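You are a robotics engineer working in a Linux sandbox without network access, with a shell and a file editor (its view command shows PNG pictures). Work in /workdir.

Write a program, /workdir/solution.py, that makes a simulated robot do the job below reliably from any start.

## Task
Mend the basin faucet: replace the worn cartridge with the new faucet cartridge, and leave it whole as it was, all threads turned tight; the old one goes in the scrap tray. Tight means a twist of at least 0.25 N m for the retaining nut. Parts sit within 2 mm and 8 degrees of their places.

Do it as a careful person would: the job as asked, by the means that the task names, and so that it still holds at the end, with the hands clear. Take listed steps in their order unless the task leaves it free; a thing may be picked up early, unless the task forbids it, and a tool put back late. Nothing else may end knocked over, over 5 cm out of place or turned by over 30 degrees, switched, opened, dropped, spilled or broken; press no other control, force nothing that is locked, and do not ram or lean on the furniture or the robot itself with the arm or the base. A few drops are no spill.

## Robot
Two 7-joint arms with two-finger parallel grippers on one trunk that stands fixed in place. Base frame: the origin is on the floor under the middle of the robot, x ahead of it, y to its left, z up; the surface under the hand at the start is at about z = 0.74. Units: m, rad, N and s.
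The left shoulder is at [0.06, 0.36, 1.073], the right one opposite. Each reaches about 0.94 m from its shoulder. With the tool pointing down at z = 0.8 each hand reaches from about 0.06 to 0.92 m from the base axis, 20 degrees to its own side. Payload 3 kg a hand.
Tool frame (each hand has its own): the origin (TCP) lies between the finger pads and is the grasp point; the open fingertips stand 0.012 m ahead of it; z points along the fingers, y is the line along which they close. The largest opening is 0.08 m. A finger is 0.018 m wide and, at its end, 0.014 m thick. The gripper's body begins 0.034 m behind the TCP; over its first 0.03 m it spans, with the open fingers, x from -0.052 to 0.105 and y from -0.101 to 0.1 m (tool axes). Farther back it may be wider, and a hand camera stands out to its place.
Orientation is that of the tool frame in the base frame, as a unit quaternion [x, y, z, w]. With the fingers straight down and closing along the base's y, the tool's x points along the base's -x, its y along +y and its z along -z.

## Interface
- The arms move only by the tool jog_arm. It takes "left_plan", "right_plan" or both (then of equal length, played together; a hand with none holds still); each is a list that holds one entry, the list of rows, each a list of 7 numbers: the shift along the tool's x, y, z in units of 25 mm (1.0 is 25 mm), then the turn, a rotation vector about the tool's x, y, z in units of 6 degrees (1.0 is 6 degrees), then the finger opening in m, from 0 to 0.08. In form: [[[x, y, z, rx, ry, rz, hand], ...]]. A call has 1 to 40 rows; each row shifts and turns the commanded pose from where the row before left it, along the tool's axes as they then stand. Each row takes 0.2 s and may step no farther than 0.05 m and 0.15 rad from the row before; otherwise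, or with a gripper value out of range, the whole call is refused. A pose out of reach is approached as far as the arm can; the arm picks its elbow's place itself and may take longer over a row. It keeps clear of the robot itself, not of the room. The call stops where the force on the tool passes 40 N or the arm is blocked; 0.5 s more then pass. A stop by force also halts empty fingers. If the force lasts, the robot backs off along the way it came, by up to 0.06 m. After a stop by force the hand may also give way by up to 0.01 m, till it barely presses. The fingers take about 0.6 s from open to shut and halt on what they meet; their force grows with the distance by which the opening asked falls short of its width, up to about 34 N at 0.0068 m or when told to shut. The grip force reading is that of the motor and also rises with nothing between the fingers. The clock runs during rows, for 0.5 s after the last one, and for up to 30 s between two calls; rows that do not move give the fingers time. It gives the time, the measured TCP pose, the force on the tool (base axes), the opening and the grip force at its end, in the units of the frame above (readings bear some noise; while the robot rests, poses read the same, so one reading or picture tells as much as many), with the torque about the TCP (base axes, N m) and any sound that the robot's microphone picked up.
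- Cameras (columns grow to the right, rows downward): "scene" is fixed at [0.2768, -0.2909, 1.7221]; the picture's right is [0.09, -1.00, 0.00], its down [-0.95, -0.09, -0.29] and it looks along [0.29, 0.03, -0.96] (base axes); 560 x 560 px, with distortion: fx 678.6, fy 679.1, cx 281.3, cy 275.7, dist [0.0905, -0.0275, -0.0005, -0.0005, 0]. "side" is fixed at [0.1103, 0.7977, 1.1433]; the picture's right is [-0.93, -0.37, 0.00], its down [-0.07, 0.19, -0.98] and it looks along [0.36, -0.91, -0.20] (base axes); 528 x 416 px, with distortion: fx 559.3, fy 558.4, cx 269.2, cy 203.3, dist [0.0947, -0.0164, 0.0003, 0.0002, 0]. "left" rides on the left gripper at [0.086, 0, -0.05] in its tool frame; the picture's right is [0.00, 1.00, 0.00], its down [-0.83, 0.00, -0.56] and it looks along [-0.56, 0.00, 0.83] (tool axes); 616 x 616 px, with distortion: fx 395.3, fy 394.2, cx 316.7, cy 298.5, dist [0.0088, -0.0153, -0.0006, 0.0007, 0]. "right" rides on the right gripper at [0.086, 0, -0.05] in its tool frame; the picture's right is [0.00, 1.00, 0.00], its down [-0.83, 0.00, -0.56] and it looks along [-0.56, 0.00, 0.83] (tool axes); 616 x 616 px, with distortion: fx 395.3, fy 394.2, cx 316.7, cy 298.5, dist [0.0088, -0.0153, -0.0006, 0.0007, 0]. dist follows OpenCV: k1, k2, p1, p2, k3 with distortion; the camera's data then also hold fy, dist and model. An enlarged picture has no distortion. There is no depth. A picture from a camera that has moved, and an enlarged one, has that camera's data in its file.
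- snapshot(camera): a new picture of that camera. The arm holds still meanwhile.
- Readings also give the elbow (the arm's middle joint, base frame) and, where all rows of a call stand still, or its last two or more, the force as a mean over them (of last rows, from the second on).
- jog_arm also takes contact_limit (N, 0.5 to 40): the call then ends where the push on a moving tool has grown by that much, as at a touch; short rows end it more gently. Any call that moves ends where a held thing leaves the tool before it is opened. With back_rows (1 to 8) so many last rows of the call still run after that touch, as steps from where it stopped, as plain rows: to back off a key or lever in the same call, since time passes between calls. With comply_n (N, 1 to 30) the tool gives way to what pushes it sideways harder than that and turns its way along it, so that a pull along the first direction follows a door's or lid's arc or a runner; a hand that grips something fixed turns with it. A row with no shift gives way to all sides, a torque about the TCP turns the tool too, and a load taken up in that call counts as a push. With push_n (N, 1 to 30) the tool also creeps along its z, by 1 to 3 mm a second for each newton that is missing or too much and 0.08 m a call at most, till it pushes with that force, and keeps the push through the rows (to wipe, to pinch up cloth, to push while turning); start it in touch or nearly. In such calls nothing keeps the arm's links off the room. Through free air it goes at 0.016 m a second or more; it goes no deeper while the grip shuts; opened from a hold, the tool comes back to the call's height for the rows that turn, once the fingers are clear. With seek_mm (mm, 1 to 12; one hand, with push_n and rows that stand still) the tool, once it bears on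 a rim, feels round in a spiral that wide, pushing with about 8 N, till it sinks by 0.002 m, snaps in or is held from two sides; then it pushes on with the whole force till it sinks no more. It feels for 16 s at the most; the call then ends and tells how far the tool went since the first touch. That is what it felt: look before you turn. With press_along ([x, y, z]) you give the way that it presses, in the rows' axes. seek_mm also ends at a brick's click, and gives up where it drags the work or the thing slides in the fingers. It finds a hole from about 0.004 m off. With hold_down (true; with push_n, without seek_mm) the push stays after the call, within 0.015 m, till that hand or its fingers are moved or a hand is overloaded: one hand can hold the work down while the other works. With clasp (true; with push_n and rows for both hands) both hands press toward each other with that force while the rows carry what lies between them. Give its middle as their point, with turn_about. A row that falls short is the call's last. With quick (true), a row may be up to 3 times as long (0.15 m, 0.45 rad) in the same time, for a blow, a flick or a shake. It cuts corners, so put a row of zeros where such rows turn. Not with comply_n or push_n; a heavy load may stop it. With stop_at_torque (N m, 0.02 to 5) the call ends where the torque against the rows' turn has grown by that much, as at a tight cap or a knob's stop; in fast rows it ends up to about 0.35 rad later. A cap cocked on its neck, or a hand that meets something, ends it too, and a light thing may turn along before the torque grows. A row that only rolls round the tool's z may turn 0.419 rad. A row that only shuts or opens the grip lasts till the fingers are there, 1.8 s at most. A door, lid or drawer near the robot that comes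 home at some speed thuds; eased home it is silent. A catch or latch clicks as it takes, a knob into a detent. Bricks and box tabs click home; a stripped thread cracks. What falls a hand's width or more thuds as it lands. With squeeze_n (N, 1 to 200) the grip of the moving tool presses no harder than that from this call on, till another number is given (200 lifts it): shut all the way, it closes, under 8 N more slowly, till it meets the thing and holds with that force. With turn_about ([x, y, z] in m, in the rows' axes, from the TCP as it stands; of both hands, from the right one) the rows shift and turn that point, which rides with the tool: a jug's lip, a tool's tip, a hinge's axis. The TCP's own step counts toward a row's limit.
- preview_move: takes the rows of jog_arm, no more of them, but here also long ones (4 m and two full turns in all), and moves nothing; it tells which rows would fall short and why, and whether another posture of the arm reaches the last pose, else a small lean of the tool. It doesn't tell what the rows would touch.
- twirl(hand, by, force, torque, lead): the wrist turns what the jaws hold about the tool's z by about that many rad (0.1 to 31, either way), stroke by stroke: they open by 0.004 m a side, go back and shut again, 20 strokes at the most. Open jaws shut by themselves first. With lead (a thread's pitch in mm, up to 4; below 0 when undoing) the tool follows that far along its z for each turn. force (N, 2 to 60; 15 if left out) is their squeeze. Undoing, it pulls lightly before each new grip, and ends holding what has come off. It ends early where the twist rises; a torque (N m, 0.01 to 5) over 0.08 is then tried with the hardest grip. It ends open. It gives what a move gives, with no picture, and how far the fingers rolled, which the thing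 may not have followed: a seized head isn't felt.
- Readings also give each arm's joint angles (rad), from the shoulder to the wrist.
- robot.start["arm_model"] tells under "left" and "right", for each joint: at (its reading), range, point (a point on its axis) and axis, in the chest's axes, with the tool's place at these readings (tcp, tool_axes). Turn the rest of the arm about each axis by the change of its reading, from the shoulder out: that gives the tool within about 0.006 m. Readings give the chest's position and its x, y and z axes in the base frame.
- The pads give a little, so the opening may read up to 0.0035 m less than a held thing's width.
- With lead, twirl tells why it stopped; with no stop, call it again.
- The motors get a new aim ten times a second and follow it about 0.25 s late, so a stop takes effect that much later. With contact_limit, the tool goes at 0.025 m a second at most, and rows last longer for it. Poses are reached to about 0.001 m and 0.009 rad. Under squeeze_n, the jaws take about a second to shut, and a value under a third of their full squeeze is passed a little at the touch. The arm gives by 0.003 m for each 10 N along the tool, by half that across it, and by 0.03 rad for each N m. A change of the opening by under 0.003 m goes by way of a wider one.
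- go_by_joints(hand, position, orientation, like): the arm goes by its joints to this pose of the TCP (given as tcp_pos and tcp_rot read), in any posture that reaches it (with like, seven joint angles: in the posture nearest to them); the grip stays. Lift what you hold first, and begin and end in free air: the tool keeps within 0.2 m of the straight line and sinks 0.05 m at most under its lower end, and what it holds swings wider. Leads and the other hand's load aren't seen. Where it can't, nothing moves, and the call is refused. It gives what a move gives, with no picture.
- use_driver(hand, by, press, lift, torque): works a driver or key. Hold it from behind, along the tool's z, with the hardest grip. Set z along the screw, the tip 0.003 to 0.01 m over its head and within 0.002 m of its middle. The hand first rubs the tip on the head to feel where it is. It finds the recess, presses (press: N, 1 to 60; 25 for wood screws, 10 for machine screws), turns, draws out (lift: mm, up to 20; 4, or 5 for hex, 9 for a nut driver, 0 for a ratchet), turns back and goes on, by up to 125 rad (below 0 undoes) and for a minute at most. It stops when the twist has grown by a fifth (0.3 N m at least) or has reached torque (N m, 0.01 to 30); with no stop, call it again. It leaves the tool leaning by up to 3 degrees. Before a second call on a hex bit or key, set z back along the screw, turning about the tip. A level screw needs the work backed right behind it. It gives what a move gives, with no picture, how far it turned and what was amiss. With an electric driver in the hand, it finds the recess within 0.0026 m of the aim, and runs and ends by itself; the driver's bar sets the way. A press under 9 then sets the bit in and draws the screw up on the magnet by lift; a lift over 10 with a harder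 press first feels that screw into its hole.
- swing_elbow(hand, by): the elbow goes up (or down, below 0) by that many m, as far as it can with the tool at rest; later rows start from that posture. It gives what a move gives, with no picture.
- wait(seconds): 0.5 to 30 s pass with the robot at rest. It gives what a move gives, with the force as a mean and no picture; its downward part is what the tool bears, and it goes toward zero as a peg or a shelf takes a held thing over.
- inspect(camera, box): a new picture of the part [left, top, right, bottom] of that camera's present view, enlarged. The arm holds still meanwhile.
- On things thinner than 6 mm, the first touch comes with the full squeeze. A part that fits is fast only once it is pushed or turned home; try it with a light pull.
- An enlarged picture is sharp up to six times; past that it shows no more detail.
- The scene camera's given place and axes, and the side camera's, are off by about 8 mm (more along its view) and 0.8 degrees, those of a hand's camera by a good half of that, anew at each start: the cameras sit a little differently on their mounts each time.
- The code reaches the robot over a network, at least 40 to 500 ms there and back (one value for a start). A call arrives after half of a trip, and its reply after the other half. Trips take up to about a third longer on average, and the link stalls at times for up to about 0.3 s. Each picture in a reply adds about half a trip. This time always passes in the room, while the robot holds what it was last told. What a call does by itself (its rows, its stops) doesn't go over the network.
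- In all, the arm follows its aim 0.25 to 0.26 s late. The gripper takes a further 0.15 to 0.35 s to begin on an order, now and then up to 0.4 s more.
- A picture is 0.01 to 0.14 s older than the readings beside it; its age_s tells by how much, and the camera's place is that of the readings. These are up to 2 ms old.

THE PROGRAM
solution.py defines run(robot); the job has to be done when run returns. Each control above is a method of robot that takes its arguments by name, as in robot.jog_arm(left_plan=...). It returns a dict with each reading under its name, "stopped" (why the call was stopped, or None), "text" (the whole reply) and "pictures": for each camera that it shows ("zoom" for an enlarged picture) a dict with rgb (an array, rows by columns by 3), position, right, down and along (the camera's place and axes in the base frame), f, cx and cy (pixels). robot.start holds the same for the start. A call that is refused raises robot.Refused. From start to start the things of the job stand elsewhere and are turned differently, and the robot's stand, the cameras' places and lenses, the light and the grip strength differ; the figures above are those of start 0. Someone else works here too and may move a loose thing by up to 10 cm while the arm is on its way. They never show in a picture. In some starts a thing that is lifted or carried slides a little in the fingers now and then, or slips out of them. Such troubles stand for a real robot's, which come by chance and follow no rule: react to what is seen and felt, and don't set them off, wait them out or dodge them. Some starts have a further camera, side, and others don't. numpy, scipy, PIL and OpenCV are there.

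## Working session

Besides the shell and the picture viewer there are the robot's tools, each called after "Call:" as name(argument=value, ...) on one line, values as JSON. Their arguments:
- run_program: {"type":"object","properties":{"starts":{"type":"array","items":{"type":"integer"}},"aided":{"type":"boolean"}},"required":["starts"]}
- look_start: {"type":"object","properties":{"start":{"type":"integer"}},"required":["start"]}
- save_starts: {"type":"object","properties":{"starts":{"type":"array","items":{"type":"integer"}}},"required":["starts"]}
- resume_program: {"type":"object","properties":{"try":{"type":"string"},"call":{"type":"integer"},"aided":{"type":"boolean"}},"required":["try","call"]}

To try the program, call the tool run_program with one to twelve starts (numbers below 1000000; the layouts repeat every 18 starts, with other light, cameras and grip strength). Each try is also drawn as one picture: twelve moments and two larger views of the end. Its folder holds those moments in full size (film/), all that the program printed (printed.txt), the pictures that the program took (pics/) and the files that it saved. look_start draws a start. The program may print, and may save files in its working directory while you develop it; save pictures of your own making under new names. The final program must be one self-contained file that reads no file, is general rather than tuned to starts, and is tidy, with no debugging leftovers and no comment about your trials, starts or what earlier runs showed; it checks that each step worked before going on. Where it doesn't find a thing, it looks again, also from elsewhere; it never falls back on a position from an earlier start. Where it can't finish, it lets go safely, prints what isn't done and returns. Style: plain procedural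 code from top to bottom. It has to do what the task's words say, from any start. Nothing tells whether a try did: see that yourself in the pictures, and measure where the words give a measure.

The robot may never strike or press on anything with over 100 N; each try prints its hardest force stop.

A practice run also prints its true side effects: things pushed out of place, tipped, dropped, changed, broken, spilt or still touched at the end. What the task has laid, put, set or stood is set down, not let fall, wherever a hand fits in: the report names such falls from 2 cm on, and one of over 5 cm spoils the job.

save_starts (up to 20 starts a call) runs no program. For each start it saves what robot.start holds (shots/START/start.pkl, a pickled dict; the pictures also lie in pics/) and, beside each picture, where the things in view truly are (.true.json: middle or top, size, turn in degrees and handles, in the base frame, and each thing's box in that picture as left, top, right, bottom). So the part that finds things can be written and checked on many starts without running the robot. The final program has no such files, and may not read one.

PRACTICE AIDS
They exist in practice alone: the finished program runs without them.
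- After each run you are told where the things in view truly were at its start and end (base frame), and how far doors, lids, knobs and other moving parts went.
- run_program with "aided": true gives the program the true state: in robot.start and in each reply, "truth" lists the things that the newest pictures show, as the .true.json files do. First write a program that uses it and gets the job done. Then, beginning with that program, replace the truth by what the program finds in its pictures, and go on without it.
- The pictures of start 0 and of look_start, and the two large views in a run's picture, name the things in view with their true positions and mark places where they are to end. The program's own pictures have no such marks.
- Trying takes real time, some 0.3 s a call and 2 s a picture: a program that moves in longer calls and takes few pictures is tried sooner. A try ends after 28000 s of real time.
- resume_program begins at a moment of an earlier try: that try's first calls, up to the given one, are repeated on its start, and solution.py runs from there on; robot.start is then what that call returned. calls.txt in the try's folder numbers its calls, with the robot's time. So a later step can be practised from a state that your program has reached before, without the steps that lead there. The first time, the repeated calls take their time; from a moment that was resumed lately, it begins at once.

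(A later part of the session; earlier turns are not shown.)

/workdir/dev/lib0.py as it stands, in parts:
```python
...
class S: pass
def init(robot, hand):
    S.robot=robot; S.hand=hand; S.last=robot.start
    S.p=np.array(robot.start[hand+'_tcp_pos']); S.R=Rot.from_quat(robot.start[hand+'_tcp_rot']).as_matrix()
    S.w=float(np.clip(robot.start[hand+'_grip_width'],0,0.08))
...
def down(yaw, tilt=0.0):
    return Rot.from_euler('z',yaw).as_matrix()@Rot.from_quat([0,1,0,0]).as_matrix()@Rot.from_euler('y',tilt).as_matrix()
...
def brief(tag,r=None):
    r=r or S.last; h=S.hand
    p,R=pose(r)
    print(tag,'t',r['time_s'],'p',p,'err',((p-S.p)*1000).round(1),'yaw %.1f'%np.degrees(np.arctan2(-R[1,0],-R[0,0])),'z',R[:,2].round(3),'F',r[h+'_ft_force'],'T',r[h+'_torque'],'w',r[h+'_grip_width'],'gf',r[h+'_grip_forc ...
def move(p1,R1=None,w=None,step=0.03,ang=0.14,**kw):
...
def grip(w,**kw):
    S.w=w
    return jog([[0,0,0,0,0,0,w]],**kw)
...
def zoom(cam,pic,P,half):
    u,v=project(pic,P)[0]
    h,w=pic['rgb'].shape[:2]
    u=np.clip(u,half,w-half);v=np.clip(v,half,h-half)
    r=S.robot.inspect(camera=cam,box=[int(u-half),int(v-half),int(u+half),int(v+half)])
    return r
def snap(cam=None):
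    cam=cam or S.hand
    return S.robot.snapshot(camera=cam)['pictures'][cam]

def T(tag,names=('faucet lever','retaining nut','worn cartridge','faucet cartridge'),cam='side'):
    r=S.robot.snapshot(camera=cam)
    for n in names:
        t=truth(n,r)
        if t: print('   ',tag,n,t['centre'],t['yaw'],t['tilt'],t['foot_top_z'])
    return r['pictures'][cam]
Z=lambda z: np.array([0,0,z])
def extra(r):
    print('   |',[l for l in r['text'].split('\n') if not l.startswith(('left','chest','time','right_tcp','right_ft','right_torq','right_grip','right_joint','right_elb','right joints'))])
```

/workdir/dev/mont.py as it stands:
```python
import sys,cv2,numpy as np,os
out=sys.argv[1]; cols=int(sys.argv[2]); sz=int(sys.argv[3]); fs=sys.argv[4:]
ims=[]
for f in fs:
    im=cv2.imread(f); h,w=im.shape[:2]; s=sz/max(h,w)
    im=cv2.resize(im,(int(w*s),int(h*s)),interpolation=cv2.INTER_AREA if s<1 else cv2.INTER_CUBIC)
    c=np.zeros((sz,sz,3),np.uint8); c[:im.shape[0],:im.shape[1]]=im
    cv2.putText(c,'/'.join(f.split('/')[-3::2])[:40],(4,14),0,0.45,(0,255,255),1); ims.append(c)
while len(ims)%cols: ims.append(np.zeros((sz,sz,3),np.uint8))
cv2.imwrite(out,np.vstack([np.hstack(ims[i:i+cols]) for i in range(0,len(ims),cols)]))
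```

```bash
cd /workdir; cat runs/004_start0/printed.txt | cut -c1-200
```

```text
above t 2.5 p [ 0.6392 -0.32    0.9471] err [-0.8 -0.  -2.9] yaw -0.0 z [-0.002 -0.002 -1.   ] F [0.4, -0.1, -0.4] T [-0.02, 0.0, 0.04] w 0.0797 gf 0.1 stop None
above t 5.3 p [ 0.6388 -0.3205  0.9471] err [-1.2 -0.5 -2.9] yaw -0.0 z [ 0.  0. -1.] F [0.3, 0.3, -0.6] T [0.02, 0.01, 0.02] w 0.0797 gf 0.1 stop None
at t 7.3 p [ 0.6402 -0.3198  0.8747] err [0.2 0.2 0.7] yaw -0.0 z [ 0.  0. -1.] F [0.5, -0.4, -0.7] T [-0.03, 0.0, 0.01] w 0.0797 gf 0.1 stop None
shut t 9.7 p [ 0.6401 -0.3202  0.8746] err [ 0.1 -0.2  0.6] yaw -0.0 z [ 0.  0. -1.] F [0.3, -0.2, -1.3] T [-0.01, -0.01, 0.0] w 0.0414 gf 33.7 stop None
up t 13.0 p [ 0.639  -0.3196  0.9308] err [-1.   0.4  0.8] yaw -0.0 z [ 0.  0. -1.] F [0.2, 0.3, -1.8] T [0.02, -0.06, 0.02] w 0.0414 gf 33.4 stop None
over t 15.1 p [ 0.5987 -0.4689  0.9297] err [-1.3  1.1 -0.3] yaw -0.0 z [ 0.002  0.    -1.   ] F [-0.2, 0.1, -1.1] T [-0.02, -0.04, 0.01] w 0.0414 gf 34.0 stop None
low t 17.7 p [ 0.5987 -0.4697  0.7647] err [-1.3  0.3 -0.3] yaw -0.0 z [ 0.  0. -1.] F [-0.5, -0.2, -1.9] T [-0.02, -0.01, 0.0] w 0.0414 gf 34.1 stop None
touch t 19.7 p [ 0.5995 -0.4691  0.7525] err [0. 0. 0.] yaw -0.0 z [ 0.  0. -1.] F [0.2, -0.9, -0.8] T [0.02, -0.01, 0.02] w 0.0414 gf 33.6 stop stopped in row 6 (right hand): the force on the tool ch
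open t 21.2 p [ 0.5983 -0.4688  0.7524] err [-1.2  0.3 -0.1] yaw -0.0 z [ 0.  0. -1.] F [0.0, -0.1, -0.5] T [0.01, 0.04, 0.01] w 0.0707 gf 0.1 stop None
up t 23.4 p [ 0.5983 -0.4686  0.9535] err [-1.7  1.4  3.5] yaw -0.0 z [ 0.  0. -1.] F [-0.2, -0.5, -0.7] T [0.01, 0.05, -0.02] w 0.0801 gf 0.0 stop None
over t 25.5 p [ 0.6399 -0.3204  0.9515] err [-0.1 -0.4  1.5] yaw -46.3 z [-0.004 -0.    -1.   ] F [-0.8, -0.7, -0.2] T [0.04, 0.02, 0.01] w 0.0801 gf 0.0 stop None
at nut t 27.9 p [ 0.6403 -0.3214  0.8447] err [ 0.3 -1.4 -0.3] yaw -45.9 z [-0.006  0.002 -1.   ] F [-0.7, 0.6, 0.5] T [0.02, 0.0, 0.01] w 0.0801 gf 0.0 stop None
shut t 29.9 p [ 0.6407 -0.3206  0.8444] err [ 0.7 -0.6 -0.6] yaw -45.8 z [-0.003  0.003 -1.   ] F [0.1, 2.4, 0.9] T [-0.15, 0.37, 0.02] w 0.0522 gf 33.8 stop None
   first t 30.9 p [ 0.6408 -0.3206  0.8444] err [ 0.8 -0.6 -0.6] yaw -43.2 z [-0.003  0.003 -1.   ] F [1.4, 1.1, 0.1] T [0.15, -0.45, 0.06] w 0.0523 gf 33.9 stop None
   first t 32.0 p [ 0.6409 -0.3206  0.8444] err [ 0.9 -0.6 -0.6] yaw -40.3 z [-0.003  0.003 -1.   ] F [-4.1, -0.5, 0.1] T [-0.14, -0.03, -0.07] w 0.0523 gf 33.8 stop None
   first t 33.7 p [ 0.6409 -0.3206  0.8447] err [ 0.9 -0.6 -0.3] yaw -37.1 z [-0.005  0.004 -1.   ] F [1.8, 0.8, -4.2] T [0.47, -0.57, 0.07] w 0.0523 gf 33.9 stop None
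   first t 34.7 p [ 0.6409 -0.3206  0.8449] err [ 0.9 -0.6 -0.1] yaw -34.6 z [-0.005  0.004 -1.   ] F [4.5, 1.1, -6.2] T [0.57, -0.26, 0.02] w 0.0523 gf 33.3 stop None
turned t 37.8 p [ 0.6407 -0.3194  0.8453] err [ 0.7  0.6 -0.2] yaw 45.6 z [-0.003 -0.003 -1.   ] F [-0.7, 1.2, -1.5] T [0.38, 0.52, 0.03] w 0.0523 gf 33.9 stop None
   | []
    turned retaining nut [0.64, -0.32, 0.839] 1.0 0 [0.827, 0.851]
back t 42.3 p [ 0.641  -0.3192  0.8458] err [1.  0.8 0.3] yaw -46.4 z [-0.001  0.003 -1.   ] F [0.6, 0.2, 1.1] T [-0.01, 0.05, -0.01] w 0.0638 gf 0.0 stop None
    back retaining nut [0.64, -0.32, 0.839] 1.0 0 [0.827, 0.851]
shut t 44.7 p [ 0.6403 -0.3204  0.8462] err [ 0.3 -0.4  0.7] yaw -46.1 z [-0.003  0.003 -1.   ] F [-2.6, -2.0, 1.3] T [-0.19, 0.35, -0.02] w 0.0522 gf 34.5 stop None
  pull t 46.0 p [ 0.6403 -0.3204  0.8462] err [ 0.3 -0.4 -1.3] yaw -46.1 z [-0.003  0.003 -1.   ] F [1.2, 0.0, -4.2] T [0.14, -0.34, 0.04] w 0.052 gf 34.1 stop None
    pull retaining nut [0.64, -0.32, 0.839] 0.0 0 [0.827, 0.851]
turned t 51.0 p [ 0.6403 -0.32    0.8466] err [0.3 0.  0.6] yaw 45.9 z [-0.003 -0.003 -1.   ] F [1.1, -0.5, 1.0] T [0.12, 0.36, 0.02] w 0.052 gf 34.0 stop None
   | []
    turned retaining nut [0.64, -0.32, 0.84] 91.0 0 [0.827, 0.852]
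back t 54.5 p [ 0.6407 -0.3199  0.8463] err [0.7 0.1 0.3] yaw -46.2 z [ 0.  0. -1.] F [0.1, -0.2, 0.6] T [-0.03, -0.01, 0.0] w 0.0644 gf 0.1 stop None
    back retaining nut [0.64, -0.32, 0.84] 91.0 0 [0.827, 0.852]
shut t 57.0 p [ 0.6402 -0.3203  0.8465] err [ 0.2 -0.3  0.5] yaw -46.0 z [-0.002  0.001 -1.   ] F [-0.6, -0.4, 0.3] T [0.05, 0.01, -0.06] w 0.0526 gf 33.7 stop None
  pull t 58.0 p [ 0.6402 -0.3203  0.8465] err [ 0.2 -0.3 -1.5] yaw -46.0 z [-0.002  0.001 -1.   ] F [1.3, -1.9, 0.2] T [-0.11, 0.26, 0.06] w 0.0525 gf 33.6 stop None
    pull retaining nut [0.64, -0.32, 0.84] 90.0 0 [0.827, 0.852]
turned t 63.0 p [ 0.6402 -0.3198  0.8468] err [0.2 0.2 0.3] yaw 45.9 z [-0.002 -0.001 -1.   ] F [-0.8, -2.5, 2.8] T [-0.34, -0.16, -0.06] w 0.0518 gf 33.0 stop None
   | []
    turned retaining nut [0.64, -0.32, 0.84] -179.0 0 [0.828, 0.852]
back t 66.6 p [ 0.6401 -0.3196  0.8468] err [0.1 0.4 0.3] yaw -46.4 z [ 0.003  0.003 -1.   ] F [-1.2, -0.2, 0.4] T [0.0, -0.05, 0.05] w 0.0641 gf 0.0 stop None
    back retaining nut [0.64, -0.32, 0.84] -179.0 0 [0.828, 0.852]
shut t 69.1 p [ 0.6398 -0.3201  0.8464] err [-0.2 -0.1 -0.1] yaw -45.9 z [-0.002  0.001 -1.   ] F [-1.7, -0.3, 0.0] T [0.24, -0.41, 0.05] w 0.0526 gf 33.9 stop None
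  pull t 70.3 p [ 0.6398 -0.3201  0.8465] err [-0.2 -0.1 -2. ] yaw -45.9 z [-0.002  0.001 -1.   ] F [1.4, -0.2, -6.6] T [0.1, -0.33, 0.06] w 0.0523 gf 33.4 stop None
    pull retaining nut [0.64, -0.32, 0.84] -179.0 0 [0.828, 0.852]
turned t 75.2 p [ 0.6399 -0.3202  0.847 ] err [-0.1 -0.2 -0. ] yaw 45.9 z [-0.002 -0.001 -1.   ] F [-1.8, 2.1, 1.3] T [0.25, 0.06, 0.05] w 0.0522 gf 33.4 stop None
   | []
    turned retaining nut [0.64, -0.32, 0.84] -88.0 0 [0.828, 0.852]
back t 78.7 p [ 0.6409 -0.3198  0.8456] err [ 0.9  0.2 -1.4] yaw -46.3 z [ 0.003  0.003 -1.   ] F [-0.2, 0.2, 0.1] T [-0.02, -0.01, 0.03] w 0.0641 gf 0.1 stop None
    back retaining nut [0.64, -0.32, 0.84] -88.0 0 [0.828, 0.852]
shut t 81.1 p [ 0.6402 -0.3204  0.8456] err [ 0.2 -0.4 -1.4] yaw -45.9 z [ 0.  0. -1.] F [-1.2, -0.8, 0.0] T [0.19, -0.46, 0.07] w 0.0528 gf 34.0 stop None
  pull t 82.4 p [ 0.6402 -0.3204  0.8456] err [ 0.2 -0.4 -3.4] yaw -45.9 z [-0.002  0.001 -1.   ] F [2.8, -2.5, -7.1] T [0.1, -0.39, 0.06] w 0.0528 gf 33.7 stop None
    pull retaining nut [0.64, -0.32, 0.84] -88.0 0 [0.828, 0.852]
turned t 87.3 p [ 0.6404 -0.3195  0.8464] err [ 0.4  0.5 -1.1] yaw 46.2 z [ 0.  0. -1.] F [2.2, 0.7, 2.0] T [0.09, 0.19, -0.04] w 0.0527 gf 33.5 stop None
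   | []
    turned retaining nut [0.64, -0.32, 0.841] 3.0 0 [0.829, 0.853]
back t 91.4 p [ 0.6403 -0.3211  0.8458] err [ 0.3 -1.1 -1.7] yaw -46.0 z [-0.002  0.001 -1.   ] F [0.1, -0.7, 0.8] T [0.0, 0.02, -0.01] w 0.0647 gf 0.0 stop None
    back retaining nut [0.64, -0.32, 0.841] 3.0 0 [0.829, 0.853]
shut t 93.8 p [ 0.6408 -0.3206  0.8459] err [ 0.8 -0.6 -1.6] yaw -45.8 z [ 0.  0. -1.] F [3.1, -0.5, -0.3] T [0.27, -0.48, 0.06] w 0.0526 gf 33.8 stop None
  pull t 95.0 p [ 0.6408 -0.3207  0.8462] err [ 0.8 -0.7 -3.3] yaw -45.8 z [-0.003 -0.001 -1.   ] F [1.8, 0.6, -2.4] T [-0.24, 0.16, -0.05] w 0.0526 gf 33.8 stop None
    pull retaining nut [0.64, -0.32, 0.841] 2.0 0 [0.829, 0.853]
turned t 100.2 p [ 0.6407 -0.3194  0.8465] err [ 0.7  0.6 -1.5] yaw 45.9 z [ 0.001 -0.002 -1.   ] F [-0.7, 2.5, 0.8] T [0.0, 0.02, 0.03] w 0.0528 gf 33.6 stop None
   | []
    turned retaining nut [0.64, -0.32, 0.841] 93.0 0 [0.829, 0.853]
back t 103.8 p [ 0.64   -0.3214  0.8453] err [ 0.  -1.4 -2.7] yaw -46.5 z [-0.005 -0.002 -1.   ] F [-0.6, -1.0, 0.1] T [0.01, -0.03, 0.02] w 0.0639 gf 0.0 stop None
    back retaining nut [0.64, -0.32, 0.841] 94.0 0 [0.829, 0.853]
shut t 106.3 p [ 0.6405 -0.3202  0.846 ] err [ 0.5 -0.2 -2. ] yaw -45.9 z [-0.001 -0.002 -1.   ] F [0.2, 2.6, -0.1] T [0.02, 0.02, -0.04] w 0.0531 gf 34.1 stop None
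  pull t 107.6 p [ 0.6405 -0.3202  0.846 ] err [ 0.5 -0.2 -4. ] yaw -45.8 z [-0.001 -0.002 -1.   ] F [1.2, -0.2, -5.7] T [0.01, 0.01, 0.0] w 0.0531 gf 34.1 stop None
    pull retaining nut [0.64, -0.32, 0.841] 94.0 0 [0.829, 0.853]
turned t 112.5 p [ 0.6404 -0.3196  0.8466] err [ 0.4  0.4 -1.9] yaw 45.9 z [ 0.001 -0.002 -1.   ] F [-0.3, 2.6, 0.0] T [-0.01, -0.03, -0.04] w 0.053 gf 34.3 stop None
   | []
    turned retaining nut [0.64, -0.32, 0.841] -175.0 0 [0.829, 0.854]
back t 116.0 p [ 0.6395 -0.3194  0.8454] err [-0.5  0.6 -3.1] yaw -46.1 z [ 0.003  0.003 -1.   ] F [1.1, -0.3, 0.3] T [0.01, -0.01, 0.01] w 0.0638 gf 0.1 stop None
    back retaining nut [0.64, -0.32, 0.841] -175.0 0 [0.829, 0.854]
shut t 118.4 p [ 0.64   -0.32    0.8457] err [ 0.   0.  -2.8] yaw -45.9 z [ 0.001  0.002 -1.   ] F [0.3, -0.3, 0.8] T [-0.04, -0.01, 0.01] w 0.0536 gf 34.0 stop None
  pull t 119.6 p [ 0.64   -0.32    0.8457] err [ 0.   0.  -4.8] yaw -45.9 z [ 0.001  0.002 -1.   ] F [0.3, 0.0, -5.3] T [0.04, -0.05, 0.01] w 0.0536 gf 34.3 stop None
    pull retaining nut [0.64, -0.32, 0.841] -175.0 0 [0.829, 0.854]
turned t 124.7 p [ 0.64   -0.3196  0.8461] err [ 0.   0.4 -2.9] yaw 45.8 z [-0.002 -0.001 -1.   ] F [-0.8, 2.9, 0.9] T [-0.02, 0.01, 0.06] w 0.0536 gf 34.4 stop None
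   | []
    turned retaining nut [0.64, -0.32, 0.842] -83.0 0 [0.83, 0.854]
back t 128.2 p [ 0.6404 -0.3199  0.8463] err [ 0.4  0.1 -2.7] yaw -46.4 z [ 0.003  0.003 -1.   ] F [-0.2, -0.2, 0.3] T [0.0, 0.02, 0.0] w 0.0643 gf 0.0 stop None
    back retaining nut [0.64, -0.32, 0.842] -83.0 0 [0.83, 0.854]
shut t 131.0 p [ 0.6404 -0.3204  0.8459] err [ 0.4 -0.4 -3.1] yaw -45.8 z [ 0.003  0.003 -1.   ] F [-0.4, -0.3, 1.2] T [0.0, -0.07, -0.04] w 0.0536 gf 34.1 stop None
  pull t 132.2 p [ 0.6403 -0.3204  0.8459] err [ 0.3 -0.4 -5.1] yaw -45.8 z [ 0.003  0.003 -1.   ] F [5.9, 0.7, -5.6] T [0.02, 0.0, -0.02] w 0.0536 gf 33.7 stop None
    pull retaining nut [0.64, -0.32, 0.842] -83.0 0 [0.83, 0.854]
turned t 137.2 p [ 0.6404 -0.3194  0.8463] err [ 0.4  0.6 -3.2] yaw 45.9 z [-0.003  0.003 -1.   ] F [-1.6, 2.0, 0.6] T [0.01, 0.01, 0.06] w 0.0536 gf 34.0 stop None
   | []
    turned retaining nut [0.64, -0.32, 0.842] 9.0 0 [0.83, 0.854]
back t 140.8 p [ 0.6408 -0.3208  0.8463] err [ 0.8 -0.8 -3.2] yaw -46.4 z [ 0.002  0.004 -1.   ] F [0.8, 0.5, -1.0] T [0.04, 0.02, 0.02] w 0.0645 gf 0.1 stop None
    back retaining nut [0.64, -0.32, 0.842] 9.0 0 [0.83, 0.854]
shut t 143.3 p [ 0.641  -0.3207  0.8463] err [ 1.  -0.7 -3.2] yaw -45.8 z [ 0.002  0.004 -1.   ] F [2.5, -0.3, 0.7] T [-0.05, 0.04, 0.01] w 0.0537 gf 33.7 stop None
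  pull t 144.5 p [ 0.6411 -0.3207  0.8463] err [ 1.1 -0.7 -5.2] yaw -45.8 z [ 0.002  0.004 -1.   ] F [2.6, -2.3, -4.7] T [0.01, -0.03, 0.02] w 0.0537 gf 33.2 stop None
    pull retaining nut [0.64, -0.32, 0.842] 9.0 0 [0.83, 0.854]
turned t 149.6 p [ 0.6409 -0.319   0.8469] err [ 0.9  1.  -3.1] yaw 45.8 z [-0.004  0.    -1.   ] F [3.5, 1.0, 0.5] T [-0.02, 0.04, 0.02] w 0.0537 gf 34.5 stop None
   | []
    turned retaining nut [0.64, -0.32, 0.843] 100.0 0 [0.83, 0.855]
back t 153.2 p [ 0.6403 -0.3211  0.8463] err [ 0.3 -1.1 -3.7] yaw -46.5 z [ 0.002  0.004 -1.   ] F [-0.6, 0.0, -0.7] T [0.04, 0.0, -0.03] w 0.0637 gf 0.0 stop None
    back retaining nut [0.64, -0.32, 0.843] 101.0 0 [0.83, 0.855]
shut t 155.6 p [ 0.6405 -0.3204  0.8466] err [ 0.5 -0.4 -3.4] yaw -45.9 z [-0.002  0.001 -1.   ] F [0.6, 0.8, 0.2] T [0.02, -0.03, 0.04] w 0.0539 gf 33.8 stop None
  pull t 156.8 p [ 0.6405 -0.3204  0.8466] err [ 0.5 -0.4 -5.4] yaw -45.9 z [-0.002  0.001 -1.   ] F [6.1, 0.4, -5.4] T [0.01, -0.03, -0.01] w 0.0539 gf 34.0 stop None
    pull retaining nut [0.64, -0.32, 0.843] 101.0 0 [0.83, 0.855]
turned t 161.7 p [ 0.6404 -0.3195  0.8469] err [ 0.4  0.5 -3.6] yaw 45.9 z [-0.002 -0.001 -1.   ] F [-0.2, 0.1, 2.8] T [-0.01, -0.01, -0.04] w 0.0539 gf 34.2 stop None
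   | []
    turned retaining nut [0.64, -0.32, 0.843] -168.0 0 [0.831, 0.855]
back t 165.6 p [ 0.6398 -0.3197  0.847 ] err [-0.2  0.3 -3.5] yaw -46.7 z [ 0.002 -0.001 -1.   ] F [-0.5, 0.4, 0.3] T [-0.04, 0.01, 0.01] w 0.0635 gf 0.0 stop None
    back retaining nut [0.64, -0.32, 0.843] -167.0 0 [0.831, 0.855]
shut t 168.0 p [ 0.6396 -0.3198  0.8466] err [-0.4  0.2 -3.9] yaw -46.1 z [ 0.002 -0.001 -1.   ] F [-1.3, -0.1, 0.8] T [0.0, 0.02, 0.06] w 0.0538 gf 33.9 stop None
  pull t 169.2 p [ 0.6396 -0.3198  0.8466] err [-0.4  0.2 -5.9] yaw -46.1 z [ 0.002 -0.001 -1.   ] F [2.6, -0.1, -3.6] T [-0.03, 0.07, 0.01] w 0.0538 gf 34.1 stop None
    pull retaining nut [0.64, -0.32, 0.843] -167.0 0 [0.831, 0.855]
turned t 174.3 p [ 0.6398 -0.3202  0.8469] err [-0.2 -0.2 -4.1] yaw 45.9 z [ 0.002  0.001 -1.   ] F [0.2, 0.5, 2.0] T [0.01, 0.04, -0.02] w 0.0538 gf 34.1 stop None
   | []
    turned retaining nut [0.64, -0.32, 0.843] -75.0 0 [0.831, 0.855]
back t 177.9 p [ 0.6401 -0.3194  0.846 ] err [ 0.1  0.6 -5. ] yaw -46.5 z [-0.001 -0.002 -1.   ] F [-0.3, -0.6, -0.7] T [-0.01, -0.03, 0.0] w 0.064 gf 0.0 stop None
    back retaining nut [0.64, -0.32, 0.843] -75.0 0 [0.831, 0.855]
shut t 180.4 p [ 0.6399 -0.3193  0.8459] err [-0.1  0.7 -5.1] yaw -45.9 z [-0.003 -0.003 -1.   ] F [-0.5, 0.8, 0.2] T [-0.01, 0.04, -0.02] w 0.0538 gf 34.0 stop None
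  pull t 181.6 p [ 0.6396 -0.3193  0.8474] err [-0.4  0.7 -5.6] yaw -45.9 z [-0.003 -0.003 -1.   ] F [0.1, -0.2, -1.6] T [-0.02, 0.03, 0.0] w 0.0538 gf 34.3 stop None
    pull retaining nut [0.64, -0.32, 0.845] -75.0 0 [0.833, 0.857]
turned t 186.7 p [ 0.6397 -0.32    0.8461] err [-0.3  0.  -5.4] yaw 45.6 z [ 0.001 -0.002 -1.   ] F [0.2, 0.3, 0.8] T [-0.01, 0.02, 0.0] w 0.0538 gf 34.0 stop None
   | []
    turned retaining nut [0.64, -0.32, 0.843] 17.0 0 [0.831, 0.855]
back t 190.8 p [ 0.6399 -0.3193  0.8462] err [-0.1  0.7 -5.3] yaw -46.2 z [-0.002 -0.004 -1.   ] F [0.2, 0.5, -0.5] T [-0.05, -0.01, 0.01] w 0.0637 gf 0.1 stop None
    back retaining nut [0.64, -0.32, 0.843] 17.0 0 [0.831, 0.855]
shut t 193.2 p [ 0.64   -0.3196  0.8461] err [ 0.   0.4 -5.4] yaw -45.9 z [ 0.    -0.004 -1.   ] F [0.5, 0.4, 0.5] T [0.01, 0.01, 0.0] w 0.0538 gf 33.6 stop None
  pull t 194.4 p [ 0.6396 -0.3201  0.8476] err [-0.4 -0.1 -5.9] yaw -45.9 z [-0.002 -0.004 -1.   ] F [1.3, 0.7, -1.3] T [-0.01, -0.02, -0.01] w 0.0538 gf 34.3 stop None
    pull retaining nut [0.64, -0.32, 0.845] 17.0 0 [0.833, 0.857]
turned t 199.4 p [ 0.64   -0.3204  0.8462] err [ 0.  -0.4 -5.8] yaw 45.9 z [ 0.003 -0.001 -1.   ] F [0.2, 0.2, 1.3] T [0.07, -0.05, 0.0] w 0.0538 gf 33.7 stop None
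   | []
    turned retaining nut [0.64, -0.32, 0.843] 109.0 0 [0.831, 0.855]
back t 203.0 p [ 0.6408 -0.3195  0.8457] err [ 0.8  0.5 -6.3] yaw -46.2 z [-0.003  0.003 -1.   ] F [0.0, -0.3, 1.0] T [0.01, -0.01, 0.07] w 0.0637 gf 0.0 stop None
    back retaining nut [0.64, -0.32, 0.843] 109.0 0 [0.831, 0.855]
```

```bash
cd /workdir; tail -4 runs/004_start0/calls.txt; cat > dev/e4.py <<'EOF'
def run(robot):
    init(robot,'right')
    A=np.array([0.64,-0.32,0])
    move(A+Z(0.845),down(0),step=0.015); brief('at nut')
    grip(0); brief('shut')
    move(A+Z(0.90),step=0.005); brief('up')
    p=snap()
    p=T('lifted'); zoom('side',p,A+Z(0.86),45)
    B=np.array([0.53,-0.42,0])
    move(B+Z(0.90),down(0))
    move(B+Z(0.765),down(0),step=0.015); brief('low')
    r=move(B+Z(0.745),down(0),step=0.003,contact_limit=4); brief('touch')
    grip(0.075); brief('open')
    move(B+Z(0.93),down(0),w=0.08); 
    p=snap(); zoom('right',p,B+Z(0.755),70)
    move(A+Z(0.93),down(0),step=0.015); 
    p=snap(); zoom('right',p,A+Z(0.845),80)
    move(A+Z(0.874),down(0),step=0.008,w=0.03); brief('at stem')
    grip(0); brief('shut')
    p=snap()
    for i in range(3):
        move(S.p+Z(0.004),step=0.002); brief('pull')
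    move(A+Z(0.93),down(0),step=0.005); brief('up')
    p=T('lifted'); zoom('side',p,A+Z(0.865),45)
    p=snap(); zoom('right',p,A+Z(0.835),80)
    C=np.array([0.554,-0.123,0])
    move(C+Z(0.93),down(0))
    move(C+Z(0.825),down(0),step=0.015); brief('low')
    r=move(C+Z(0.795),down(0),step=0.003,contact_limit=4); brief('touch')
    grip(0.03); brief('open')
    move(C+Z(0.93),down(0),w=0.08); 
    T('scrap')
    move(A+[0.04,0,0.92],down(0),step=0.015); 
    p=snap(); zoom('right',p,A+Z(0.83),80)
    move(A+[0.08,0,0.94],down(0,0.3),step=0.015); 
    p=snap(); zoom('right',p,A+Z(0.83),80)
    move(A+[0.0,0,0.92],down(1.57),step=0.015); 
    p=snap(); zoom('right',p,A+Z(0.83),80)
EOF
cat dev/lib0.py dev/e4.py > solution.py
```

```text
137 199.7 s snapshot
138 201.3 s jog_arm
139 203.0 s jog_arm
140 203.4 s snapshot
```

Call:
resume_program(try="004_start0", call=139, aided=true)

```text
start 0: the program ran to its end; ended at 263 s after 42 calls; force stops 0; side effects: none; picture: runs/005_start0/film.png
truly, at the start (base frame, m): faucet cartridge middle [0.546, -0.277, 0.773], turned -152.0 degrees; retaining nut middle [0.64, -0.32, 0.839], turned -90.0 degrees; faucet lever middle [0.609, -0.32, 0.88], turned -90.0 degrees; worn cartridge middle [0.638, -0.32, 0.843], turned -90.0 degrees; scrap tray top [0.554, -0.123, 0.744], turned -123.0 degrees; number zero tile middle [0.525, 0.017, 0.789], turned -90.0 degrees; number three tile middle [0.525, 0.058, 0.789], turned -90.0 degrees; number nine tile middle [0.525, 0.099, 0.789], turned -90.0 degrees; number one tile middle [0.525, 0.14, 0.789], turned -90.0 degrees; oak number board middle [0.65, 0.14, 0.757], turned -90.0 degrees; scrap tray middle [0.554, -0.123, 0.757], turned -123.0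 degrees; number six tile middle [0.525, 0.181, 0.789], turned -90.0 degrees; tile holder middle [0.525, 0.14, 0.754], turned -90.0 degrees; number zero tile middle [0.525, 0.222, 0.789], turned -90.0 degrees; measuring jug middle [0.22, -0.773, 1.02], turned 180.0 degrees; number eight tile middle [0.525, 0.263, 0.789], turned -90.0 degrees
truly, at the end (base frame, m): faucet cartridge middle [0.546, -0.277, 0.773], turned -152.0 degrees; retaining nut middle [0.566, -0.333, 0.766], turned -99.0 degrees; faucet lever middle [0.568, -0.469, 0.756], turned -90.0 degrees; worn cartridge middle [0.553, -0.124, 0.777], turned -90.0 degrees; scrap tray top [0.554, -0.123, 0.744], turned -123.0 degrees; leaflet middle [0.834, -0.388, 0.873], turned -95.0 degrees; scrap tray middle [0.554, -0.123, 0.757], turned -123.0 degrees; number zero tile middle [0.525, 0.017, 0.789], turned -90.0 degrees; number three tile middle [0.525, 0.058, 0.789], turned -90.0 degrees; number nine tile middle [0.525, 0.099, 0.789], turned -90.0 degrees; number one tile middle [0.525, 0.14, 0.789], turned -90.0 degrees; oak number board middle [0.65, 0.14, 0.757], turned -90.0 degrees; number six tile middle [0.525, 0.181, 0.789], turned -90.0 degrees; tile holder middle [0.525, 0.14, 0.754], turned -90.0 degrees; number zero tile middle [0.525, 0.222, 0.789], turned -90.0 degrees; number eight tile middle [0.525, 0.263, 0.789], turned -90.0 degrees
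 40 (right hand): the force on the tool changed by as much as was asked; the commanded pose now lies on the row's line, as far along as the tool got
open t 220.0 p [ 0.5313 -0.4222  0.7887] err [-0.5 -0.3  0.8] yaw 0.1 z [-0.006  0.006 -1.   ] F [-1.1, -2.0, 2.2] T [0.24, -0.01, 0.1] w 0.0752 gf 0.0 stop None
at stem t 229.0 p [ 0.6404 -0.3194  0.8724] err [ 0.4  0.6 -1.6] yaw -0.3 z [ 0.002 -0.012 -1.   ] F [0.8, 0.4, -0.4] T [0.01, 0.02, 0.03] w 0.0302 gf 0.0 stop None
shut t 230.4 p [ 0.6404 -0.3193  0.8725] err [ 0.4  0.7 -1.5] yaw -0.3 z [ 0.002 -0.01  -1.   ] F [-0.7, 0.1, 0.8] T [0.0, 0.02, -0.01] w 0.0083 gf 34.1 stop None
pull t 232.3 p [ 0.6402 -0.3196  0.8768] err [ 0.2  0.4 -1.2] yaw -0.3 z [ 0.002 -0.012 -1.   ] F [0.0, 0.6, -1.4] T [0.0, -0.02, 0.0] w 0.0083 gf 34.1 stop None
pull t 233.7 p [ 0.6396 -0.3197  0.8794] err [-0.4  0.3 -2.6] yaw -0.3 z [ 0.006 -0.01  -1.   ] F [2.8, 0.9, -2.0] T [0.1, -0.16, -0.02] w 0.0083 gf 34.2 stop None
pull t 235.3 p [ 0.64   -0.3191  0.8837] err [ 0.   0.9 -2.3] yaw -0.2 z [ 0.004 -0.014 -1.   ] F [1.5, -1.0, -0.7] T [-0.07, -0.04, 0.01] w 0.0083 gf 34.2 stop None
up t 238.0 p [ 0.6394 -0.3204  0.9266] err [-0.6 -0.4 -3.4] yaw -0.3 z [ 0.002 -0.012 -1.   ] F [0.5, -0.5, -1.3] T [-0.01, -0.01, 0.01] w 0.0083 gf 34.0 stop None
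    lifted faucet lever [0.568, -0.469, 0.756] -90.0 0 [0.74, 0.771]
    lifted retaining nut [0.566, -0.333, 0.766] -99.0 90 [0.735, 0.798]
    lifted worn cartridge [0.637, -0.321, 0.897] -90.0 0 [0.864, 0.93]
    lifted faucet cartridge [0.546, -0.277, 0.773] -152.0 0 [0.74, 0.806]
low t 244.7 p [ 0.5556 -0.1221  0.8219] err [ 1.6  0.9 -3.1] yaw -0.3 z [ 0.002 -0.012 -1.   ] F [-0.1, 0.2, -0.1] T [0.01, 0.0, -0.04] w 0.0083 gf 34.5 stop None
touch t 246.9 p [ 0.5552 -0.1236  0.8066] err [0. 0. 0.] yaw -0.3 z [ 0.002 -0.012 -1.   ] F [-1.3, -0.2, 0.3] T [0.03, 0.01, 0.05] w 0.0083 gf 34.1 stop stopped in row 7 (right hand): the force on the tool changed by as much as was asked; the commanded pose now lies on the row's line, as far along as the tool got
open t 248.4 p [ 0.5553 -0.1236  0.8066] err [0.1 0.  0. ] yaw -0.3 z [ 0.002 -0.012 -1.   ] F [1.1, 0.3, 0.8] T [0.01, -0.03, 0.0] w 0.0305 gf 0.2 stop None
    scrap faucet lever [0.568, -0.469, 0.756] -90.0 0 [0.74, 0.771]
    scrap retaining nut [0.566, -0.333, 0.766] -99.0 90 [0.735, 0.798]
    scrap worn cartridge [0.553, -0.124, 0.777] -90.0 0 [0.744, 0.81]
    scrap faucet cartridge [0.546, -0.277, 0.773] -152.0 0 [0.74, 0.806]
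```

```bash
cd /workdir; d=$(ls -d runs/005*); head -12 $d/printed.txt | cut -c1-180;  python3 dev/mont.py pics/m.png 3 500 $(ls $d/pics/*zoom*.png) $(ls $d/pics/*right*.png | tail -7 | head -4 | sed -n '4p')
```

```text
at nut t 199.9 p [ 0.6394 -0.3207  0.8453] err [-0.6 -0.7  0.3] yaw 0.3 z [ 0.  0. -1.] F [-0.7, -0.5, 0.2] T [0.03, -0.05, 0.01] w 0.0639 gf 0.1 stop None
shut t 201.8 p [ 0.6393 -0.3202  0.8452] err [-0.7 -0.2  0.2] yaw 0.2 z [-0.002 -0.    -1.   ] F [-0.5, 1.0, 0.1] T [-0.03, 0.0, -0.04] w 0.0527 gf 34.4 stop None
up t 204.8 p [ 0.6396 -0.3203  0.8997] err [-0.4 -0.3 -0.3] yaw 0.2 z [-0.002 -0.    -1.   ] F [-0.2, -0.2, -1.7] T [0.0, 0.02, -0.02] w 0.0527 gf 33.5 stop None
    lifted faucet lever [0.568, -0.469, 0.756] -90.0 0 [0.74, 0.771]
    lifted retaining nut [0.64, -0.32, 0.898] 108.0 0 [0.886, 0.91]
    lifted worn cartridge [0.638, -0.32, 0.843] -90.0 0 [0.81, 0.876]
    lifted faucet cartridge [0.546, -0.277, 0.773] -152.0 0 [0.74, 0.806]
low t 209.1 p [ 0.5315 -0.4221  0.8982] err [0. 0. 0.] yaw 0.1 z [-0.002 -0.    -1.   ] F [0.3, -0.5, -0.6] T [0.0, 0.01, -0.01] w 0.0001 gf 26.2 stop stopped in row 1 (right hand)
touch t 218.2 p [ 0.5318 -0.4219  0.7879] err [0. 0. 0.] yaw 0.5 z [-0.     0.012 -1.   ] F [-0.3, -0.5, -0.6] T [0.0, 0.03, 0.0] w 0.0001 gf 27.0 stop stopped in row 40 (right han
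open t 220.0 p [ 0.5313 -0.4222  0.7887] err [-0.5 -0.3  0.8] yaw 0.1 z [-0.006  0.006 -1.   ] F [-1.1, -2.0, 2.2] T [0.24, -0.01, 0.1] w 0.0752 gf 0.0 stop None
at stem t 229.0 p [ 0.6404 -0.3194  0.8724] err [ 0.4  0.6 -1.6] yaw -0.3 z [ 0.002 -0.012 -1.   ] F [0.8, 0.4, -0.4] T [0.01, 0.02, 0.03] w 0.0302 gf 0.0 stop None
shut t 230.4 p [ 0.6404 -0.3193  0.8725] err [ 0.4  0.7 -1.5] yaw -0.3 z [ 0.002 -0.01  -1.   ] F [-0.7, 0.1, 0.8] T [0.0, 0.02, -0.01] w 0.0083 gf 34.1 stop None
```

View /workdir/pics/m.png

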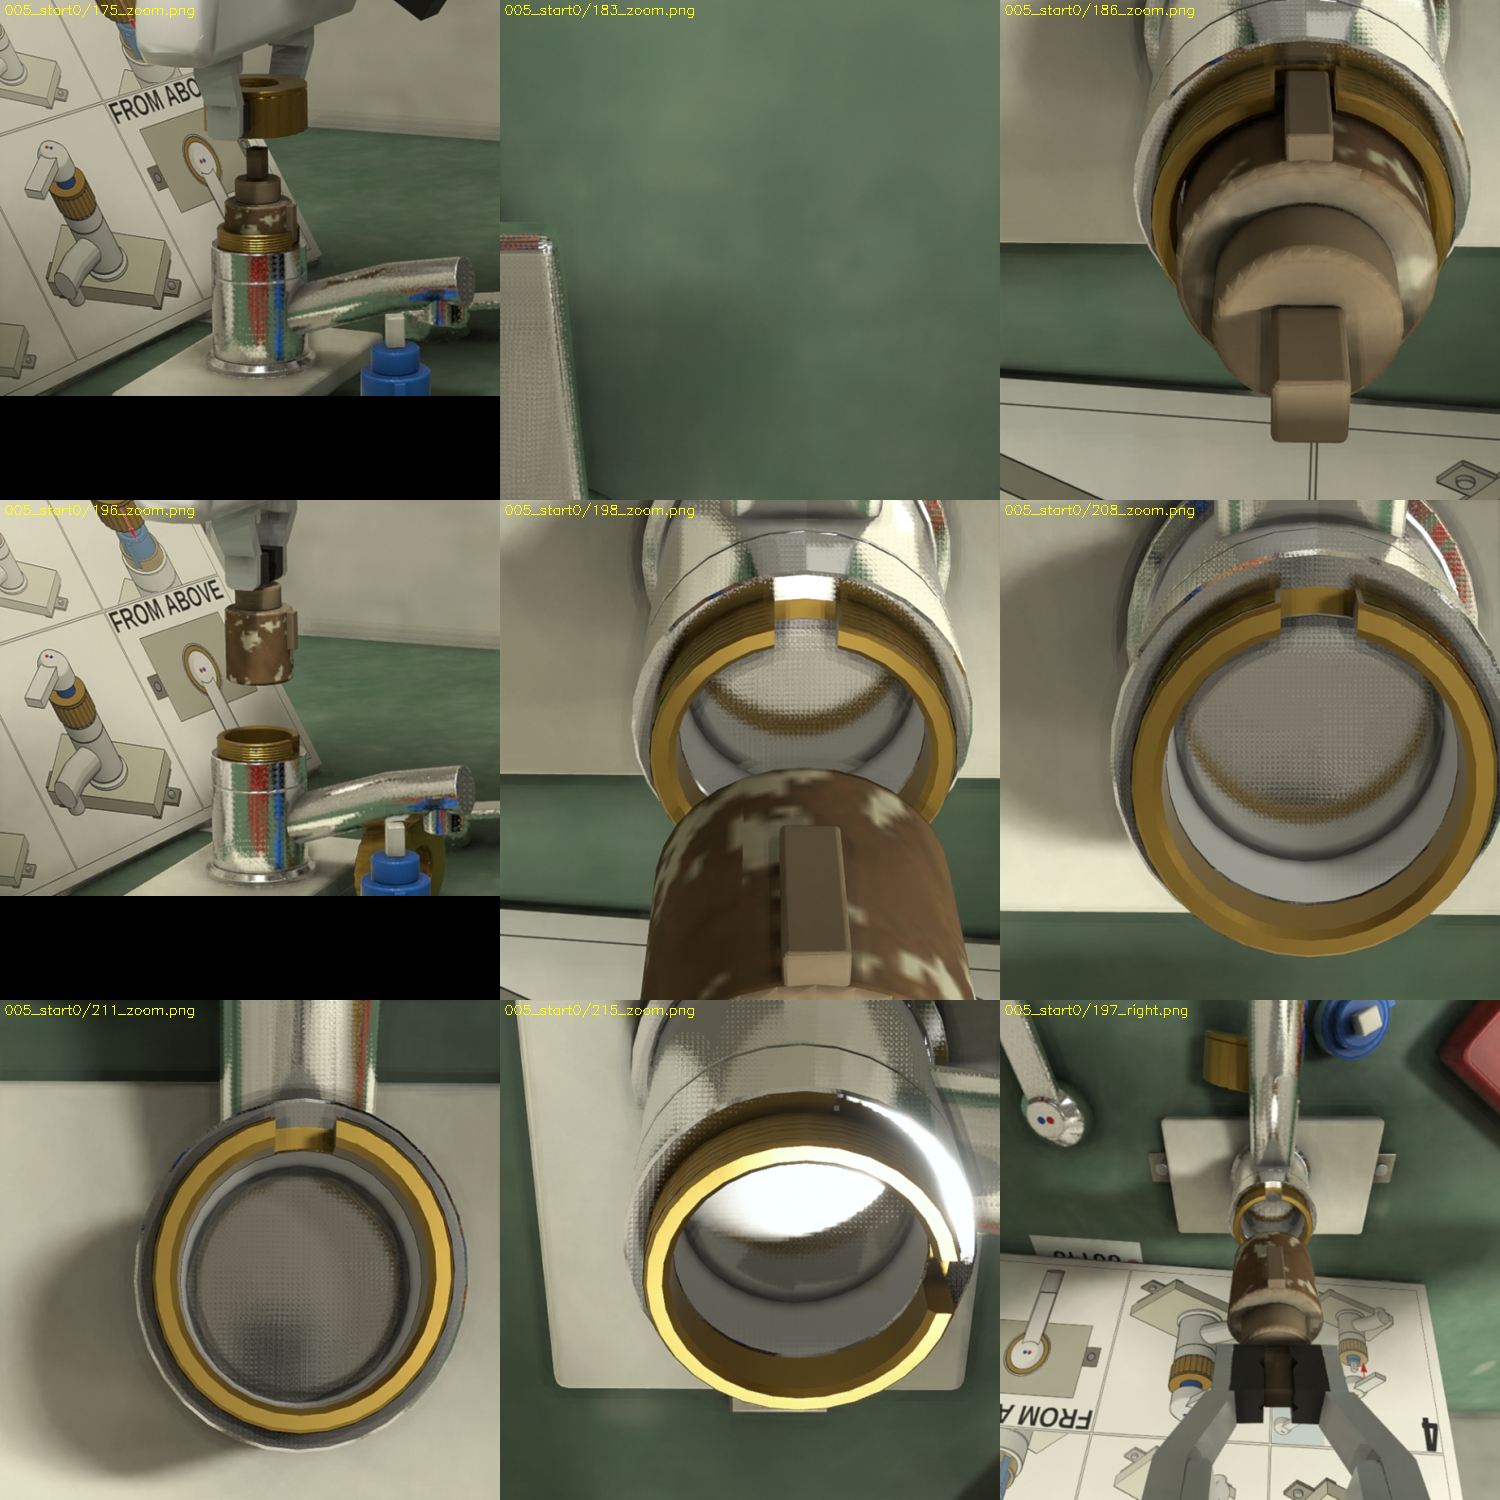

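```bash
cd /workdir; d=$(ls -d runs/005*); sed -n 139,152p $d/calls.txt; ls $d/pics | tail -42 | grep png | tr '\n' ' '; cat > dev/e5.py <<'EOF'
def run(robot):
    init(robot,'right')
    A=np.array([0.64,-0.32,0])
    move(A+Z(0.845),down(0),step=0.015); brief('at nut')
    grip(0); brief('shut')
    move(A+Z(0.90),step=0.005); brief('up')
    B=np.array([0.53,-0.42,0])
    for k in range(1,7):
        r=move(A+(B-A)*k/6+Z(0.90),down(0),step=0.01); brief('carry'); extra(r)
        T('c',['retaining nut'],'right')
    for k in range(1,5):
        r=move(B+Z(0.90-0.033*k),down(0),step=0.01); brief('down'); extra(r)
        T('c',['retaining nut'],'right')
EOF
cat dev/lib0.py dev/e5.py > solution.py
```

```text
139 197.9 s jog_arm
140 199.9 s jog_arm
141 201.8 s jog_arm
142 204.8 s jog_arm
143 205.1 s snapshot
144 205.7 s snapshot
145 206.1 s inspect
146 208.2 s jog_arm
147 209.1 s jog_arm
148 218.2 s jog_arm
149 220.0 s jog_arm
150 221.8 s jog_arm
151 222.2 s snapshot
152 222.6 s inspect
173_right.png 174_side.png 175_zoom.png 182_right.png 183_zoom.png 185_right.png 186_zoom.png 190_right.png 195_side.png 196_zoom.png 197_right.png 198_zoom.png 205_side.png 207_right.png 208_zoom.png 210_right.png 211_zoom.png 214_right.png 215_zoom.png 
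```

Call:
resume_program(try="004_start0", call=139, aided=true)

```text
start 0: the program ran to its end; ended at 225 s after 23 calls; force stops 1, the hardest at 40 N; side effects: tap nut is still touched; picture: runs/006_start0/film.png
truly, at the start (base frame, m): faucet cartridge middle [0.546, -0.277, 0.773], turned -152.0 degrees; retaining nut middle [0.64, -0.32, 0.839], turned -90.0 degrees; faucet lever middle [0.609, -0.32, 0.88], turned -90.0 degrees; worn cartridge middle [0.638, -0.32, 0.843], turned -90.0 degrees; scrap tray top [0.554, -0.123, 0.744], turned -123.0 degrees; number zero tile middle [0.525, 0.017, 0.789], turned -90.0 degrees; number three tile middle [0.525, 0.058, 0.789], turned -90.0 degrees; number nine tile middle [0.525, 0.099, 0.789], turned -90.0 degrees; number one tile middle [0.525, 0.14, 0.789], turned -90.0 degrees; oak number board middle [0.65, 0.14, 0.757], turned -90.0 degrees; scrap tray middle [0.554, -0.123, 0.757], turned -123.0 degrees; number six tile middle [0.525, 0.181, 0.789], turned -90.0 degrees; tile holder middle [0.525, 0.14, 0.754], turned -90.0 degrees; number zero tile middle [0.525, 0.222, 0.789], turned -90.0 degrees; measuring jug middle [0.22, -0.773, 1.02], turned 180.0 degrees; number eight tile middle [0.525, 0.263, 0.789], turned -90.0 degrees
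truly, at the end (base frame, m): faucet cartridge middle [0.546, -0.277, 0.773], turned -152.0 degrees; retaining nut middle [0.533, -0.425, 0.783], turned 107.0 degrees; faucet lever middle [0.568, -0.469, 0.756], turned -90.0 degrees; worn cartridge middle [0.638, -0.32, 0.843], turned -90.0 degrees; scrap tray top [0.554, -0.123, 0.744], turned -123.0 degrees; number zero tile middle [0.525, 0.017, 0.789], turned -90.0 degrees; number three tile middle [0.525, 0.058, 0.789], turned -90.0 degrees; leaflet middle [0.834, -0.388, 0.873], turned -95.0 degrees; number nine tile middle [0.525, 0.099, 0.789], turned -90.0 degrees; scrap tray middle [0.554, -0.123, 0.757], turned -123.0 degrees; number one tile middle [0.525, 0.14, 0.789], turned -90.0 degrees; oak number board middle [0.65, 0.14, 0.757], turned -90.0 degrees; number six tile middle [0.525, 0.181, 0.789], turned -90.0 degrees; tile holder middle [0.525, 0.14, 0.754], turned -90.0 degrees; number zero tile middle [0.525, 0.222, 0.789], turned -90.0 degrees; number eight tile middle [0.525, 0.263, 0.789], turned -90.0 degrees
 0 [0.886, 0.91]
carry t 208.1 p [ 0.6039 -0.3547  0.9001] err [ 0.6 -1.4  0.1] yaw 0.3 z [ 0.    -0.002 -1.   ] F [-0.8, 0.2, -1.1] T [-0.02, 0.01, -0.02] w 0.0523 gf 33.7 stop None
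   | []
    c retaining nut [0.604, -0.355, 0.898] 108.0 0 [0.886, 0.91]
carry t 210.0 p [ 0.5849 -0.3702  0.8997] err [-0.1 -0.2 -0.3] yaw 0.3 z [-0.002 -0.002 -1.   ] F [-0.4, -0.9, -2.3] T [0.03, -0.01, 0.03] w 0.0525 gf 33.4 stop None
   | []
    c retaining nut [0.586, -0.37, 0.898] 108.0 0 [0.886, 0.91]
carry t 211.9 p [ 0.5677 -0.3867  0.8998] err [ 1.  -0.  -0.2] yaw 0.3 z [-0.002 -0.002 -1.   ] F [0.0, -1.2, -1.8] T [0.0, 0.0, -0.01] w 0.0525 gf 33.8 stop None
   | []
    c retaining nut [0.568, -0.386, 0.898] 108.0 0 [0.886, 0.91]
carry t 213.8 p [ 0.5489 -0.4039  0.9015] err [ 0.6 -0.6  1.5] yaw 0.3 z [ 0.    -0.002 -1.   ] F [-0.2, -0.2, -2.3] T [-0.02, -0.06, 0.0] w 0.0525 gf 34.0 stop None
   | []
    c retaining nut [0.549, -0.404, 0.899] 108.0 0 [0.887, 0.911]
carry t 215.8 p [ 0.5322 -0.421   0.9013] err [ 2.2 -1.   1.3] yaw 0.3 z [ 0.    -0.002 -1.   ] F [0.6, -0.6, -1.5] T [-0.04, 0.02, 0.0] w 0.0525 gf 33.9 stop None
   | []
    c retaining nut [0.533, -0.421, 0.9] 108.0 0 [0.887, 0.912]
down t 218.0 p [ 0.5298 -0.421   0.8677] err [-0.2 -1.   0.7] yaw 0.3 z [-0.002 -0.002 -1.   ] F [-0.6, 0.6, -1.5] T [0.02, 0.0, -0.02] w 0.0525 gf 34.3 stop None
   | []
    c retaining nut [0.531, -0.421, 0.866] 108.0 0 [0.854, 0.878]
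down t 220.1 p [ 0.5301 -0.4206  0.8338] err [ 0.1 -0.6 -0.2] yaw 0.3 z [-0.002 -0.002 -1.   ] F [0.5, 0.5, -1.1] T [-0.01, -0.03, 0.02] w 0.0525 gf 33.9 stop None
   | []
    c retaining nut [0.531, -0.42, 0.832] 108.0 0 [0.82, 0.844]
down t 222.2 p [ 0.5293 -0.4216  0.8014] err [-0.7 -1.6  0.4] yaw 0.3 z [-0.002 -0.002 -1.   ] F [0.5, -0.5, -1.9] T [0.04, 0.0, 0.0] w 0.0525 gf 33.3 stop None
   | []
    c retaining nut [0.53, -0.422, 0.8] 108.0 0 [0.787, 0.812]
down t 224.4 p [ 0.5318 -0.4255  0.7851] err [0. 0. 0.] yaw 0.5 z [ 0.004  0.008 -1.   ] F [-0.9, -1.4, -0.9] T [0.14, 0.01, 0.01] w 0.0525 gf 33.3 stop stopped in row 4 (right hand): the force on the tool passed its limit at 40 N (the readings are from after the stop); the commanded pose is now the measured one
   | ['stops so far: 1, the hardest at 40 N', 'stopped in row 4 (right hand): the force on the tool passed its limit at 40 N (the readings are from after the stop); the commanded pose is now the measured one']
    c retaining nut [0.533, -0.425, 0.783] 107.0 0 [0.77, 0.795]
```

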